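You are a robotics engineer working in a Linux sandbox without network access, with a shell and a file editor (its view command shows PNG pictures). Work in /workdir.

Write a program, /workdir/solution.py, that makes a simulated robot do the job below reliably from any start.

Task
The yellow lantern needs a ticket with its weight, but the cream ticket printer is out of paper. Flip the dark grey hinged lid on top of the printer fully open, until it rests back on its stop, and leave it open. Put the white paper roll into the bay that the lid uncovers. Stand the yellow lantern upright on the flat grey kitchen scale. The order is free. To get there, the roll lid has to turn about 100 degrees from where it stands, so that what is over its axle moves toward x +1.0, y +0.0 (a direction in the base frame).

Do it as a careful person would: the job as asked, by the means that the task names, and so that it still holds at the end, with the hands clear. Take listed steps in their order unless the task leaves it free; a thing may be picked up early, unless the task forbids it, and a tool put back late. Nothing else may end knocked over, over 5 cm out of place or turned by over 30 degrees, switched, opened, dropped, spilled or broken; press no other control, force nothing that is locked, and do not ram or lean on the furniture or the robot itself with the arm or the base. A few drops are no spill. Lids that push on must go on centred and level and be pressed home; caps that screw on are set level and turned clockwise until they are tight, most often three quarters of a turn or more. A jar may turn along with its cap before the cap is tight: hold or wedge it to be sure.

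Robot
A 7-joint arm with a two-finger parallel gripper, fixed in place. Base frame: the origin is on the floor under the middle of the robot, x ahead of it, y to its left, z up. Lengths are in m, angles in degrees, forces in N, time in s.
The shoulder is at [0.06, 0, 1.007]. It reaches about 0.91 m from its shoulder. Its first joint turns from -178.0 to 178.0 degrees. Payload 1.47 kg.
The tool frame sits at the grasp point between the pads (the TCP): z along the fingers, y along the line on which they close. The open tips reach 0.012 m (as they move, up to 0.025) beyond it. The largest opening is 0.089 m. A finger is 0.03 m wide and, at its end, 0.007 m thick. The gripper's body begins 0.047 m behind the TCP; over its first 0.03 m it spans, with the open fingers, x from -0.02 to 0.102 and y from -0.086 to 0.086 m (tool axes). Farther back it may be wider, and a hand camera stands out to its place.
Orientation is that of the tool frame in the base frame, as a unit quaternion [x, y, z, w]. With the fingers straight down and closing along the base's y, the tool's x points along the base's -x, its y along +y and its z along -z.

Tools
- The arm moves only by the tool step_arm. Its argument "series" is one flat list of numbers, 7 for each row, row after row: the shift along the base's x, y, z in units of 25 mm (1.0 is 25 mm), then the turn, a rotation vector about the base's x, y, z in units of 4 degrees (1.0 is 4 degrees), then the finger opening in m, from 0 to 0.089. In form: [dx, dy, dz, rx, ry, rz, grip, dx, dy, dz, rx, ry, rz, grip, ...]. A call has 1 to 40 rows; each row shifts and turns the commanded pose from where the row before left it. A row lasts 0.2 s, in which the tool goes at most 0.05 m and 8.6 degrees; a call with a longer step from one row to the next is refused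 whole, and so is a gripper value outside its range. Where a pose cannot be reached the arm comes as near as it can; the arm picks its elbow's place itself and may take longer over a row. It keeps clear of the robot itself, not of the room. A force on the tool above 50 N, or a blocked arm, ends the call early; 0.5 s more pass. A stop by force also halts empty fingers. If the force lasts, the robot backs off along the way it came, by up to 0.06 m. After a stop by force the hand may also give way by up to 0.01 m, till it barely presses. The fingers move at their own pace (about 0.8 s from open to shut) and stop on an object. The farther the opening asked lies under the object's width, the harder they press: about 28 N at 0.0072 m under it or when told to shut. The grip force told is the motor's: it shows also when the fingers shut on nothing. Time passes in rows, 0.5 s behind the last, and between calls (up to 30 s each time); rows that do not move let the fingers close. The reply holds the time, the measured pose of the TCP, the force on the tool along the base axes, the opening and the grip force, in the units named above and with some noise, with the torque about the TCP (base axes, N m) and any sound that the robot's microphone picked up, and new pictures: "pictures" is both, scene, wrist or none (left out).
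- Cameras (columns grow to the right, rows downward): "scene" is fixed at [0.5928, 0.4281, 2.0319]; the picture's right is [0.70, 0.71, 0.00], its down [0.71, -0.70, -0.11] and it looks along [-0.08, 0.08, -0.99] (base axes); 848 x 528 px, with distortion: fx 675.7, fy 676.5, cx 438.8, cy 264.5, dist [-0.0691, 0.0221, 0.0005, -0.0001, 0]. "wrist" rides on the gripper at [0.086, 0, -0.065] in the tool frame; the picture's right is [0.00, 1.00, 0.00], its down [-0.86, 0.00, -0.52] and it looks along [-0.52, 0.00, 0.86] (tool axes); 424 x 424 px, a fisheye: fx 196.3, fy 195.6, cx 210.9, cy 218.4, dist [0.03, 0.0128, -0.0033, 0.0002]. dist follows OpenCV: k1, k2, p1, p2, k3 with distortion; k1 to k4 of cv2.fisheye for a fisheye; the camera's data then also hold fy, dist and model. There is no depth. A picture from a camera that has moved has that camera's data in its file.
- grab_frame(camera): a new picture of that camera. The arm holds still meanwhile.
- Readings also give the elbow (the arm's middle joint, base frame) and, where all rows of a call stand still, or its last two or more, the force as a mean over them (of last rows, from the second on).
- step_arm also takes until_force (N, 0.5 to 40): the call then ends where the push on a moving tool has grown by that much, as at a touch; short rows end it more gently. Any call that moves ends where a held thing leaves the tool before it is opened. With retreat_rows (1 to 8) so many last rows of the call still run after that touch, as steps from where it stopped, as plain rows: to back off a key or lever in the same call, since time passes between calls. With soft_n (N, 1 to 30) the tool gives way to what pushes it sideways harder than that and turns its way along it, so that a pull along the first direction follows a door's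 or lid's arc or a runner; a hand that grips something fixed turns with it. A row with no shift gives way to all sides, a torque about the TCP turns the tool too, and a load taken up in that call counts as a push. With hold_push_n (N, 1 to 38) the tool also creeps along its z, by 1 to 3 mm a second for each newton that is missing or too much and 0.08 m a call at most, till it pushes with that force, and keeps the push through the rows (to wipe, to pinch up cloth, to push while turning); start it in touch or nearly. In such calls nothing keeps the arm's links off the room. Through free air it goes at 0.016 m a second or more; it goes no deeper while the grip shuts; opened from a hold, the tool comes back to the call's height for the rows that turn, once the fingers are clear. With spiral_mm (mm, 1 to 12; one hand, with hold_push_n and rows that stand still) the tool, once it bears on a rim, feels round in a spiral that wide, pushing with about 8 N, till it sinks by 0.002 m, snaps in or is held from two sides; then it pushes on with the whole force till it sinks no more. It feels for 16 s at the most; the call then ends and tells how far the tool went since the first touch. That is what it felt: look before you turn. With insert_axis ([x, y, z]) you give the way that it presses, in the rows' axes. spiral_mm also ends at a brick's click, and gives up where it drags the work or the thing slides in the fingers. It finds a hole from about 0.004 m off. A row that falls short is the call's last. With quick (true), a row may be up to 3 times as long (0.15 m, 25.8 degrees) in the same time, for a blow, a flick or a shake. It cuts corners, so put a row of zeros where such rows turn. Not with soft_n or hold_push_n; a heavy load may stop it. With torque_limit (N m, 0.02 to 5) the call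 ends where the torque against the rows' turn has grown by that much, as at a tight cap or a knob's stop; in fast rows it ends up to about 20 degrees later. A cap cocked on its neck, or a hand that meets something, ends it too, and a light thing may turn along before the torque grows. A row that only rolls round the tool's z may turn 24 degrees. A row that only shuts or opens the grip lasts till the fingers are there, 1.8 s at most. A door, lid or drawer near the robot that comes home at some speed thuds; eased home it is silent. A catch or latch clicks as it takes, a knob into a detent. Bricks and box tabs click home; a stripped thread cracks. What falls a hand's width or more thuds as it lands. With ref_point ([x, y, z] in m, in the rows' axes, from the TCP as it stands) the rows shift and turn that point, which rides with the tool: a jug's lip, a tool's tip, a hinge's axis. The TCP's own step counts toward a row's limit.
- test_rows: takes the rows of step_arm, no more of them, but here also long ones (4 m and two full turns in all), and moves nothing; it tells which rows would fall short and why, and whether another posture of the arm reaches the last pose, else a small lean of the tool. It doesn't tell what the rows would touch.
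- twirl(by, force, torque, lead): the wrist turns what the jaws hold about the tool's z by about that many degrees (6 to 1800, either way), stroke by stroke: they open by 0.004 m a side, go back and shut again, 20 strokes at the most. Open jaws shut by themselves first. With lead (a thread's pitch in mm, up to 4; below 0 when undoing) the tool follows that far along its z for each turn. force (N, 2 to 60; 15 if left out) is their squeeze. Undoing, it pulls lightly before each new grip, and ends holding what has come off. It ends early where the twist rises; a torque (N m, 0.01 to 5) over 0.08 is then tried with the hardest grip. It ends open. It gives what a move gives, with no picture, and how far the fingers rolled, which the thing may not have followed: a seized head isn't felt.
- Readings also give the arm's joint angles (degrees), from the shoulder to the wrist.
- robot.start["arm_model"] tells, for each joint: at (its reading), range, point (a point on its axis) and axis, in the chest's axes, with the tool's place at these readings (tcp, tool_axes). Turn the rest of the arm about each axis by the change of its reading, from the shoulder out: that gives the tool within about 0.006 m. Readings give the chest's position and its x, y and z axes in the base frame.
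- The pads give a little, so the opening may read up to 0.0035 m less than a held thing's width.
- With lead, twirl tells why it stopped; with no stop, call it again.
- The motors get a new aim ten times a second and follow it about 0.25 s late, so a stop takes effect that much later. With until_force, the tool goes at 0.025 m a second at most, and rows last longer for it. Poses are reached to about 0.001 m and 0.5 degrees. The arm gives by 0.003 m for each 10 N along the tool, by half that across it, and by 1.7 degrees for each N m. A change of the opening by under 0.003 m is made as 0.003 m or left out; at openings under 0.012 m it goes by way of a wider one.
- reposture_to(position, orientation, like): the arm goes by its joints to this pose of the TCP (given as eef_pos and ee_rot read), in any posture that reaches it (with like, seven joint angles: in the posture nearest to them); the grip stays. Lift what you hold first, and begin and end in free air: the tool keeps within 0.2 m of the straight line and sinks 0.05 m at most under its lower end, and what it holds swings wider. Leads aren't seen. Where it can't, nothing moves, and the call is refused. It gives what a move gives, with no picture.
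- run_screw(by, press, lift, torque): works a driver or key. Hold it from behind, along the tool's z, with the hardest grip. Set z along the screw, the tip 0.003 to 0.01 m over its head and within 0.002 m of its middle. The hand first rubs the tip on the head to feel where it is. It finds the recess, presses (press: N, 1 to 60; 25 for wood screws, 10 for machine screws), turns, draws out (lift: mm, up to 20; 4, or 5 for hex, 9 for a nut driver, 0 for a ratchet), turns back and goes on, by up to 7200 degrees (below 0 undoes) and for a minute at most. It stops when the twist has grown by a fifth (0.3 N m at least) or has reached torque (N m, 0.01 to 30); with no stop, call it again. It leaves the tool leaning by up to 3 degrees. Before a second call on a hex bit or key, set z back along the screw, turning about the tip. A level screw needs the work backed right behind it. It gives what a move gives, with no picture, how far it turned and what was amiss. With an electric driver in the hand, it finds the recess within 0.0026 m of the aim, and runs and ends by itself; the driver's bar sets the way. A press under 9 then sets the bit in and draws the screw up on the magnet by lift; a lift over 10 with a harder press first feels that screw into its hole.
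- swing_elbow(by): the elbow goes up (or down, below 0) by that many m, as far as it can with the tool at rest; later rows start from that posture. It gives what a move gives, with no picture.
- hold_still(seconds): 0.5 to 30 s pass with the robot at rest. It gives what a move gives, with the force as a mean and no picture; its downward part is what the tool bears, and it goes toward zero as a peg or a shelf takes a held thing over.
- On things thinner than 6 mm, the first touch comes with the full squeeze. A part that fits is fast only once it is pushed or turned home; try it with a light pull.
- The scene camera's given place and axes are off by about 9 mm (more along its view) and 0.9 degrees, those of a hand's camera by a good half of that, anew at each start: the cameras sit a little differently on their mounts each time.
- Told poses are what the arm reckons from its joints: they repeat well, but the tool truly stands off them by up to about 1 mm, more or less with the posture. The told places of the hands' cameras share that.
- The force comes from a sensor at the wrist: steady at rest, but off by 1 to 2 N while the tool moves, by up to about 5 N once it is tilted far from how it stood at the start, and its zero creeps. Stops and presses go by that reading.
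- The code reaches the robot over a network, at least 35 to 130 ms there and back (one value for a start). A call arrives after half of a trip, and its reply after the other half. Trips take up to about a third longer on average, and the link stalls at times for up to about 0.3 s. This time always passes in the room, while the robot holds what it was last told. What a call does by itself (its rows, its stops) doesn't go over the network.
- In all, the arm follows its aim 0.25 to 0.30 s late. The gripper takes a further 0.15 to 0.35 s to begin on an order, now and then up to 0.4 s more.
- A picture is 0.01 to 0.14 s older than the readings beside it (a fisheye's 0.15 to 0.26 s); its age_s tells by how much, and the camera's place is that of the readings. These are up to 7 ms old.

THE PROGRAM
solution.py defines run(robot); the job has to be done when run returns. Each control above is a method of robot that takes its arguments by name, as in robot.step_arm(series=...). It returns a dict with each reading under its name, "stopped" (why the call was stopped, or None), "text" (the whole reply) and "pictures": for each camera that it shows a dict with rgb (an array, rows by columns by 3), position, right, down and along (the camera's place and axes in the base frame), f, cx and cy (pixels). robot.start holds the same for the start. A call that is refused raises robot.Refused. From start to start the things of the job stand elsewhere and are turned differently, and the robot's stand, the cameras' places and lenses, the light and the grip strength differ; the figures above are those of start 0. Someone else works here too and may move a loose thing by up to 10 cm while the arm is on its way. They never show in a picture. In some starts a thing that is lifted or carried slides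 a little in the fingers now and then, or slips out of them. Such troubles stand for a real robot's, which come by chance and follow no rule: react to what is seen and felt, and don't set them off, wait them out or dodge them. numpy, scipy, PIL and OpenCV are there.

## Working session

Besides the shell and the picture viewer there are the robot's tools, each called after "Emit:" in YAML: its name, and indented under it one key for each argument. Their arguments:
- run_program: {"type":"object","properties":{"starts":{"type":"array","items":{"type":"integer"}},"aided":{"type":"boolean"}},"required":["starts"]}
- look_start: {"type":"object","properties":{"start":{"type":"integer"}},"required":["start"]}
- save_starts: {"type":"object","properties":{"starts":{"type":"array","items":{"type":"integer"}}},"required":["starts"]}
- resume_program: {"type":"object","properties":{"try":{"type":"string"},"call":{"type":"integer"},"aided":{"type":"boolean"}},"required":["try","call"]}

Start 0 reads:
t: 0.0
eef_pos: [0.2982, 0.2403, 1.2568]
ee_rot: [0.0, 1.0, 0.0, 0.0]
force: [0.0, 0.0, 0.0]
wrist_torque: [0.0, 0.0, 0.0]
width: 0.0888
grip_force: 0.0
joint angles: [44.9, -15.2, 0.3, 83.3, 0.1, 111.9, -134.8]
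elbow: [0.0411, -0.018, 1.303]
chest position: [-0.0, 0.0001, 1.0069]
chest axes: [[1.0, -0.0002, 0.0], [0.0002, 1.0, 0.0], [0.0, 0.0, 1.0]]
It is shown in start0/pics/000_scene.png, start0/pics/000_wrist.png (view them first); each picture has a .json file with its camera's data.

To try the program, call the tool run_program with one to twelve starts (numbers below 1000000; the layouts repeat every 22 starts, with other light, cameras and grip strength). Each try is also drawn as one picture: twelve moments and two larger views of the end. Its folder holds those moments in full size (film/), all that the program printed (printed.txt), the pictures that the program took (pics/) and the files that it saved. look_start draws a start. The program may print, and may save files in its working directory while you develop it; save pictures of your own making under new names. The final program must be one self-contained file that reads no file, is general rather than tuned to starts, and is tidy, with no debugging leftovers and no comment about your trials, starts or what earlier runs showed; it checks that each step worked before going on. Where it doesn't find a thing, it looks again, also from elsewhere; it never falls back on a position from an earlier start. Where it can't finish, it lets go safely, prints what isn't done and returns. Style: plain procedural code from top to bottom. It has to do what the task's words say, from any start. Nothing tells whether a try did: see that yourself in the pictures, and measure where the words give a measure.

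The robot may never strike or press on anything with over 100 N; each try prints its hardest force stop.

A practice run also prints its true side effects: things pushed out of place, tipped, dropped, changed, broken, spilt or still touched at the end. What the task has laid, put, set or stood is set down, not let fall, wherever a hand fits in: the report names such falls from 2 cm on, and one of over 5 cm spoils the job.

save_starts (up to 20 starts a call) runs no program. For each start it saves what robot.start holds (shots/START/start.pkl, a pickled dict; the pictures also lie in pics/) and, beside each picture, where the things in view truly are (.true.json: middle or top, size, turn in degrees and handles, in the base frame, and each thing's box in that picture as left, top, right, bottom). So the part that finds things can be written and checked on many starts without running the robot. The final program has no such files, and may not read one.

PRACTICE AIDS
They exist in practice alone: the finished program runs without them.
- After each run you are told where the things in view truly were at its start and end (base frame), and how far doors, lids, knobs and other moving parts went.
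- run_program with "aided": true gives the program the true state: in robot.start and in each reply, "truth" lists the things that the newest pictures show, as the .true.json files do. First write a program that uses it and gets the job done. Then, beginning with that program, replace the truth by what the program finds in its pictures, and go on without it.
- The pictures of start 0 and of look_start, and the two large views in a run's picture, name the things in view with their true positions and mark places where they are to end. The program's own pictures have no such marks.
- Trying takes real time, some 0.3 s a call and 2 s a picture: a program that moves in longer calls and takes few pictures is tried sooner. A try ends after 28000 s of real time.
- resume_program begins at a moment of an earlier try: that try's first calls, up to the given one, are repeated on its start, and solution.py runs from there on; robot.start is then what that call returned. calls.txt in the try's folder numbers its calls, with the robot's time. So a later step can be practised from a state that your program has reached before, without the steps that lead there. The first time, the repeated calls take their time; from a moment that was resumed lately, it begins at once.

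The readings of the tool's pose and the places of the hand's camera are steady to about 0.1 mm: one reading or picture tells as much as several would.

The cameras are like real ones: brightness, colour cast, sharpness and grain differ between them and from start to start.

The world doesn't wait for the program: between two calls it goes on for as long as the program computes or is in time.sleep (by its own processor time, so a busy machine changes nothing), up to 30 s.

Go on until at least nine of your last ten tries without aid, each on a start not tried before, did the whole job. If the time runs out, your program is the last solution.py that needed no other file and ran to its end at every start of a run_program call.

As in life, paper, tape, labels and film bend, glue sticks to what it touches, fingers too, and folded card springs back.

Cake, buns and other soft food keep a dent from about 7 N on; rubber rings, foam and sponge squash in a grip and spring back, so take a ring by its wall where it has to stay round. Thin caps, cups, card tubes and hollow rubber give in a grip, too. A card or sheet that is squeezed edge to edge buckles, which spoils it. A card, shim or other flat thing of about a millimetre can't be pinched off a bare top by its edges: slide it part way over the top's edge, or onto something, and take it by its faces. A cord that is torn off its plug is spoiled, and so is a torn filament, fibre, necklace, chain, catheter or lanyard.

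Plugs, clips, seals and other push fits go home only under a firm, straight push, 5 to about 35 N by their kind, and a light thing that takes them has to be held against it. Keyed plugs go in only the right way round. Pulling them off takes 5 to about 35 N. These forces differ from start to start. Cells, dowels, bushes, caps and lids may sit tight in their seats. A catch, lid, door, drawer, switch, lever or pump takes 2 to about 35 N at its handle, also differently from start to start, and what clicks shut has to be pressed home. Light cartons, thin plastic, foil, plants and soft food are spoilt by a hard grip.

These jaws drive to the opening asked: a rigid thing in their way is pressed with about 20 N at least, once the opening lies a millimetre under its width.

```bash
cd /workdir && ls -laR . | head -50 && cat start0/pics/*.json
```

```text
.:
total 16
drwxr-xr-x  4 agent agent 4096 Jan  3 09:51 .
drwxr-xr-x 22 root  root  4096 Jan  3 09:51 ..
drwxr-xr-x  2 agent agent 4096 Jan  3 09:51 pics
drwxr-xr-x  3 agent agent 4096 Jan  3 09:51 start0

./pics:
total 8
drwxr-xr-x 2 agent agent 4096 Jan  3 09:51 .
drwxr-xr-x 4 agent agent 4096 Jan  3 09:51 ..

./start0:
total 12
drwxr-xr-x 3 agent agent 4096 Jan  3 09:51 .
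drwxr-xr-x 4 agent agent 4096 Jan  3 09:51 ..
drwxr-xr-x 2 agent agent 4096 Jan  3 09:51 pics

./start0/pics:
total 984
drwxr-xr-x 2 agent agent   4096 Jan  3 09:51 .
drwxr-xr-x 3 agent agent   4096 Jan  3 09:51 ..
-rw-r--r-- 1 agent agent    276 Jan  1  1970 000_scene.json
-rw-r--r-- 1 agent agent 731827 Jan  1  1970 000_scene.png
-rw-r--r-- 1 agent agent    271 Jan  1  1970 000_wrist.json
-rw-r--r-- 1 agent agent 254830 Jan  1  1970 000_wrist.png
{"position": [0.5928, 0.4281, 2.0319], "right": [0.7023, 0.7119, 0.0], "down": [0.7078, -0.6982, -0.1078], "along": [-0.0768, 0.0757, -0.9942], "f": 675.7, "cx": 438.8, "cy": 264.5, "fy": 676.5, "dist": [-0.0691, 0.0221, 0.0005, -0.0001, 0], "model": "radial", "age_s": 0.082}{"position": [0.2116, 0.2412, 1.3211], "right": [0.0019, 1.0, -0.0008], "down": [0.8557, -0.0013, 0.5175], "along": [0.5175, -0.0016, -0.8557], "f": 196.3, "cx": 210.9, "cy": 218.4, "fy": 195.6, "dist": [0.03, 0.0128, -0.0033, 0.0002], "model": "fisheye", "age_s": 0.223}
```

View /workdir/start0/pics/000_scene.png

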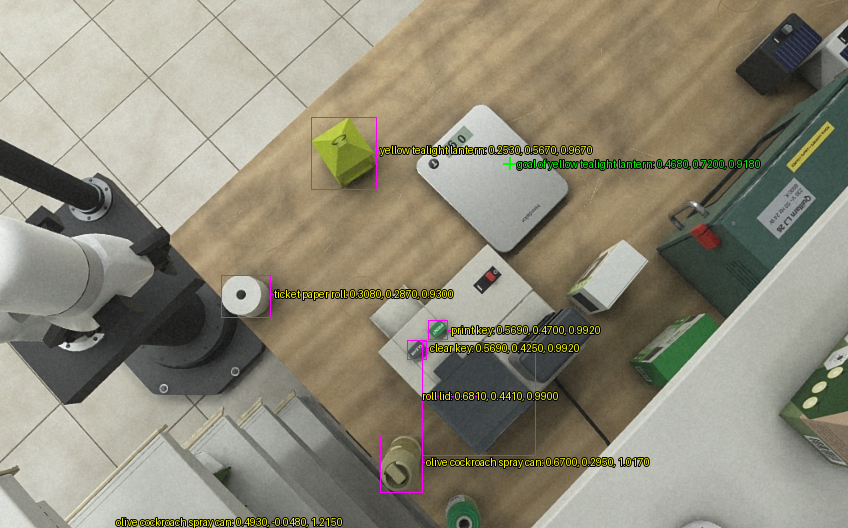

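View /workdir/start0/pics/000_wrist.png

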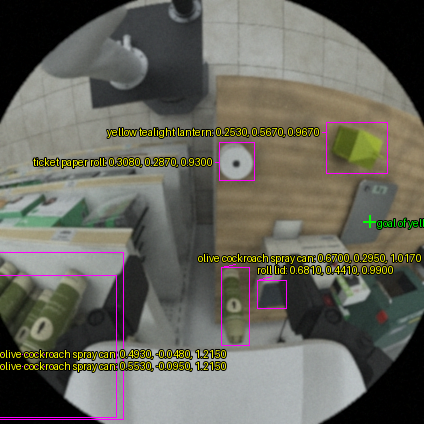

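Emit:
save_starts:
  starts: [0,1,2,3,4,5,6,7,8,9,10,11,12,13,14,15,16,17,18,19]

```text
shots/0: start.pkl, pics/000_scene.true.json, pics/000_wrist.true.json
shots/1: start.pkl, pics/000_scene.true.json, pics/000_wrist.true.json
shots/2: start.pkl, pics/000_scene.true.json, pics/000_wrist.true.json
shots/3: start.pkl, pics/000_scene.true.json, pics/000_wrist.true.json
shots/4: start.pkl, pics/000_scene.true.json, pics/000_wrist.true.json
shots/5: start.pkl, pics/000_scene.true.json, pics/000_wrist.true.json
shots/6: start.pkl, pics/000_scene.true.json, pics/000_wrist.true.json
shots/7: start.pkl, pics/000_scene.true.json, pics/000_wrist.true.json
shots/8: start.pkl, pics/000_scene.true.json, pics/000_wrist.true.json
shots/9: start.pkl, pics/000_scene.true.json, pics/000_wrist.true.json
shots/10: start.pkl, pics/000_scene.true.json, pics/000_wrist.true.json
shots/11: start.pkl, pics/000_scene.true.json, pics/000_wrist.true.json
shots/12: start.pkl, pics/000_scene.true.json, pics/000_wrist.true.json
shots/13: start.pkl, pics/000_scene.true.json, pics/000_wrist.true.json
shots/14: start.pkl, pics/000_scene.true.json, pics/000_wrist.true.json
shots/15: start.pkl, pics/000_scene.true.json, pics/000_wrist.true.json
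shots/16: start.pkl, pics/000_scene.true.json, pics/000_wrist.true.json
shots/17: start.pkl, pics/000_scene.true.json, pics/000_wrist.true.json
shots/18: start.pkl, pics/000_scene.true.json, pics/000_wrist.true.json
shots/19: start.pkl, pics/000_scene.true.json, pics/000_wrist.true.json
```

```bash
cd /workdir && ls shots/0 shots/0/pics && cat shots/0/pics/000_scene.true.json && echo && cat shots/0/pics/000_wrist.true.json && python3 -c "
import pickle
d=pickle.load(open('shots/0/start.pkl','rb'))
for k,v in d.items():
    if k=='pictures':
        for c,p in v.items():
            print(c,{a:(b if a!='rgb' else b.shape) for a,b in p.items()})
    else: print(k,v)
"; nproc; free -g; python3 -V; pip list 2>/dev/null
```

```text
shots/0:
pics
start.pkl

shots/0/pics:
000_scene.json
000_scene.png
000_scene.true.json
000_wrist.json
000_wrist.png
000_wrist.true.json
{"time_s": 0.0, "things": [{"name": "roll lid", "centre": [0.681, 0.441, 0.99], "handles": [[0.615, 0.443, 0.996]], "moves": "turns", "axis": [0.0, 1.0, 0.0], "pivot": [0.749, 0.439, 0.989], "now": -0.0, "shut_open": [0.0, 100.0], "box": [422, 341, 535, 455]}, {"name": "ticket paper roll", "centre": [0.308, 0.287, 0.93], "size": [0.064, 0.064, 0.06], "yaw": 64.0, "tilt": 0, "foot_top_z": [0.9, 0.96], "box": [221, 275, 270, 317]}, {"name": "yellow tealight lantern", "centre": [0.253, 0.567, 0.967], "size": [0.074, 0.074, 0.134], "yaw": 79.0, "tilt": 0, "foot_top_z": [0.9, 1.034], "box": [311, 117, 376, 189]}, {"name": "kitchen scale pan", "top": [0.468, 0.72, 0.918], "size": [0.146, 0.14], "yaw": -90.0}, {"name": "olive cockroach spray can", "centre": [0.493, -0.048, 1.215], "size": [0.053, 0.053, 0.235], "yaw": -108.0, "tilt": 0, "foot_top_z": [1.098, 1.333], "box": [116, 538, 135, 541]}, {"name": "clear key", "centre":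 [0.569, 0.425, 0.992], "handles": [[0.569, 0.425, 0.996]], "moves": "slides", "axis": [0.0, 0.0, -1.0], "now": -0.0, "shut_open": [0.0, 0.003], "box": [407, 340, 426, 359]}, {"name": "olive cockroach spray can", "centre": [0.553, -0.095, 1.215], "size": [0.053, 0.053, 0.235], "yaw": -88.0, "tilt": 0, "foot_top_z": [1.098, 1.333]}, {"name": "print key", "centre": [0.569, 0.47, 0.992], "handles": [[0.569, 0.47, 0.996]], "moves": "slides", "axis": [0.0, 0.0, -1.0], "now": -0.0, "shut_open": [0.0, 0.003], "box": [428, 320, 447, 339]}, {"name": "olive cockroach spray can", "centre": [0.67, 0.295, 1.017], "size": [0.053, 0.053, 0.235], "yaw": -90.0, "tilt": 0, "foot_top_z": [0.9, 1.135], "box": [380, 435, 422, 492]}]}
{"time_s": 0.0, "things": [{"name": "roll lid", "centre": [0.681, 0.441, 0.99], "handles": [[0.615, 0.443, 0.996]], "moves": "turns", "axis": [0.0, 1.0, 0.0], "pivot": [0.749, 0.439, 0.989], "now": -0.0, "shut_open": [0.0, 100.0], "box": [257, 280, 286, 308]}, {"name": "ticket paper roll", "centre": [0.308, 0.287, 0.93], "size": [0.064, 0.064, 0.06], "yaw": 64.0, "tilt": 0, "foot_top_z": [0.9, 0.96], "box": [219, 142, 254, 180]}, {"name": "yellow tealight lantern", "centre": [0.253, 0.567, 0.967], "size": [0.074, 0.074, 0.134], "yaw": 79.0, "tilt": 0, "foot_top_z": [0.9, 1.034], "box": [326, 122, 387, 173]}, {"name": "kitchen scale pan", "top": [0.468, 0.72, 0.918], "size": [0.146, 0.14], "yaw": -90.0}, {"name": "olive cockroach spray can", "centre": [0.493, -0.048, 1.215], "size": [0.053, 0.053, 0.235], "yaw": -108.0, "tilt": 0, "foot_top_z": [1.098, 1.333], "box": [-20, 252, 123, 419]}, {"name": "clear key", "centre": [0.569, 0.425, 0.992], "handles": [[0.569, 0.425, 0.996]], "moves": "slides", "axis": [0.0, 0.0, -1.0], "now": -0.0, "shut_open": [0.0, 0.003]},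 {"name": "olive cockroach spray can", "centre": [0.553, -0.095, 1.215], "size": [0.053, 0.053, 0.235], "yaw": -88.0, "tilt": 0, "foot_top_z": [1.098, 1.333], "box": [-2, 275, 116, 417]}, {"name": "print key", "centre": [0.569, 0.47, 0.992], "handles": [[0.569, 0.47, 0.996]], "moves": "slides", "axis": [0.0, 0.0, -1.0], "now": -0.0, "shut_open": [0.0, 0.003]}, {"name": "olive cockroach spray can", "centre": [0.67, 0.295, 1.017], "size": [0.053, 0.053, 0.235], "yaw": -90.0, "tilt": 0, "foot_top_z": [0.9, 1.135], "box": [221, 267, 249, 345]}]}stopped None
text t: 0.0
eef_pos: [0.2982, 0.2403, 1.2568]
ee_rot: [0.0, 1.0, 0.0, 0.0]
force: [0.0, 0.0, 0.0]
wrist_torque: [0.0, 0.0, 0.0]
width: 0.0888
grip_force: 0.0
joint angles: [44.9, -15.2, 0.3, 83.3, 0.1, 111.9, -134.8]
elbow: [0.0411, -0.018, 1.303]
chest position: [-0.0, 0.0001, 1.0069]
chest axes: [[1.0, -0.0002, 0.0], [0.0002, 1.0, 0.0], [0.0, 0.0, 1.0]]
t 0.0
eef_pos [0.2982, 0.2403, 1.2568]
ee_rot [0.0, 1.0, 0.0, 0.0]
force [0.0, 0.0, 0.0]
wrist_torque [0.0, 0.0, 0.0]
width 0.0888
grip_force 0.0
joint angles [44.9, -15.2, 0.3, 83.3, 0.1, 111.9, -134.8]
elbow [0.0411, -0.018, 1.303]
chest position [-0.0, 0.0001, 1.0069]
chest axes [[1.0, -0.0002, 0.0], [0.0002, 1.0, 0.0], [0.0, 0.0, 1.0]]
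scene {'position': array([0.5928, 0.4281, 2.0319]), 'right': array([0.7023, 0.7119, 0.    ]), 'down': array([ 0.7078, -0.6982, -0.1078]), 'along': array([-0.0768,  0.0757, -0.9942]), 'f': 675.7, 'cx': 438.8, 'cy': 264.5, 'fy': 676.5, 'dist': array([-0.0691,  0.0221,  0.0005, -0.0001,  0.    ]), 'model': 'radial', 'age_s': 0.082, 'rgb': (528, 848, 3)}
wrist {'position': array([0.2116, 0.2412, 1.3211]), 'right': array([ 1.9e-03,  1.0e+00, -8.0e-04]), 'down': array([ 0.8557, -0.0013,  0.5175]), 'along': array([ 0.5175, -0.0016, -0.8557]), 'f': 196.3, 'cx': 210.9, 'cy': 218.4, 'fy': 195.6, 'dist': array([ 0.03  ,  0.0128, -0.0033,  0.0002]), 'model': 'fisheye', 'age_s': 0.223, 'rgb': (424, 424, 3)}
arm_model {'at': [44.91, -15.24, 0.25, 83.31, 0.06, 111.95, -134.84], 'range': [[-175.0, 175.0], [-116.0, 118.0], [-175.0, 175.0], [-3.0, 181.0], [-175.0, 175.0], [-95.0, 178.0], [-175.0, 175.0]], 'point': [[0.06, 0.0, 0.0], [0.06, 0.0, 0.0], [0.0054, -0.0544, 0.2827], [0.0412, -0.0185, 0.2965], [0.2446, 0.1864, 0.4963], [0.2446, 0.1864, 0.4963], [0.2982, 0.2403, 0.3993]], 'axis': [[0.0, 0.0, 1.0], [-0.706, 0.7082, 0.0], [-0.1862, -0.1856, 0.9648], [-0.709, 0.7052, -0.0012], [0.6539, 0.658, 0.3735], [-0.7093, 0.7049, -0.0001], [-0.0001, -0.0003, -1.0]], 'slides': [False, False, False, False, False, False, False], 'tcp': [0.2982, 0.2403, 0.2495], 'tool_axes': [[-1.0, -0.0003, 0.0001], [-0.0003, 1.0, -0.0003], [-0.0001, -0.0003, -1.0]]}
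2
               total        used        free      shared  buff/cache   available
Mem:               3           0           3           0           0           3
Swap:              0           0           0
Python 3.13.15
```

Emit:
save_starts:
  starts: [20,21,22,23,24,25,26,27,28,29,30,31,32,33,34,35,36,37,38,39]

```text
shots/20: start.pkl, pics/000_scene.true.json, pics/000_wrist.true.json
shots/21: start.pkl, pics/000_scene.true.json, pics/000_wrist.true.json
shots/22: start.pkl, pics/000_scene.true.json, pics/000_wrist.true.json
shots/23: start.pkl, pics/000_scene.true.json, pics/000_wrist.true.json
shots/24: start.pkl, pics/000_scene.true.json, pics/000_wrist.true.json
shots/25: start.pkl, pics/000_scene.true.json, pics/000_wrist.true.json
shots/26: start.pkl, pics/000_scene.true.json, pics/000_wrist.true.json
shots/27: start.pkl, pics/000_scene.true.json, pics/000_wrist.true.json
shots/28: start.pkl, pics/000_scene.true.json, pics/000_wrist.true.json
shots/29: start.pkl, pics/000_scene.true.json, pics/000_wrist.true.json
shots/30: start.pkl, pics/000_scene.true.json, pics/000_wrist.true.json
shots/31: start.pkl, pics/000_scene.true.json, pics/000_wrist.true.json
shots/32: start.pkl, pics/000_scene.true.json, pics/000_wrist.true.json
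shots/33: start.pkl, pics/000_scene.true.json, pics/000_wrist.true.json
shots/34: start.pkl, pics/000_scene.true.json, pics/000_wrist.true.json
shots/35: start.pkl, pics/000_scene.true.json, pics/000_wrist.true.json
shots/36: start.pkl, pics/000_scene.true.json, pics/000_wrist.true.json
shots/37: start.pkl, pics/000_scene.true.json, pics/000_wrist.true.json
shots/38: start.pkl, pics/000_scene.true.json, pics/000_wrist.true.json
shots/39: start.pkl, pics/000_scene.true.json, pics/000_wrist.true.json
```

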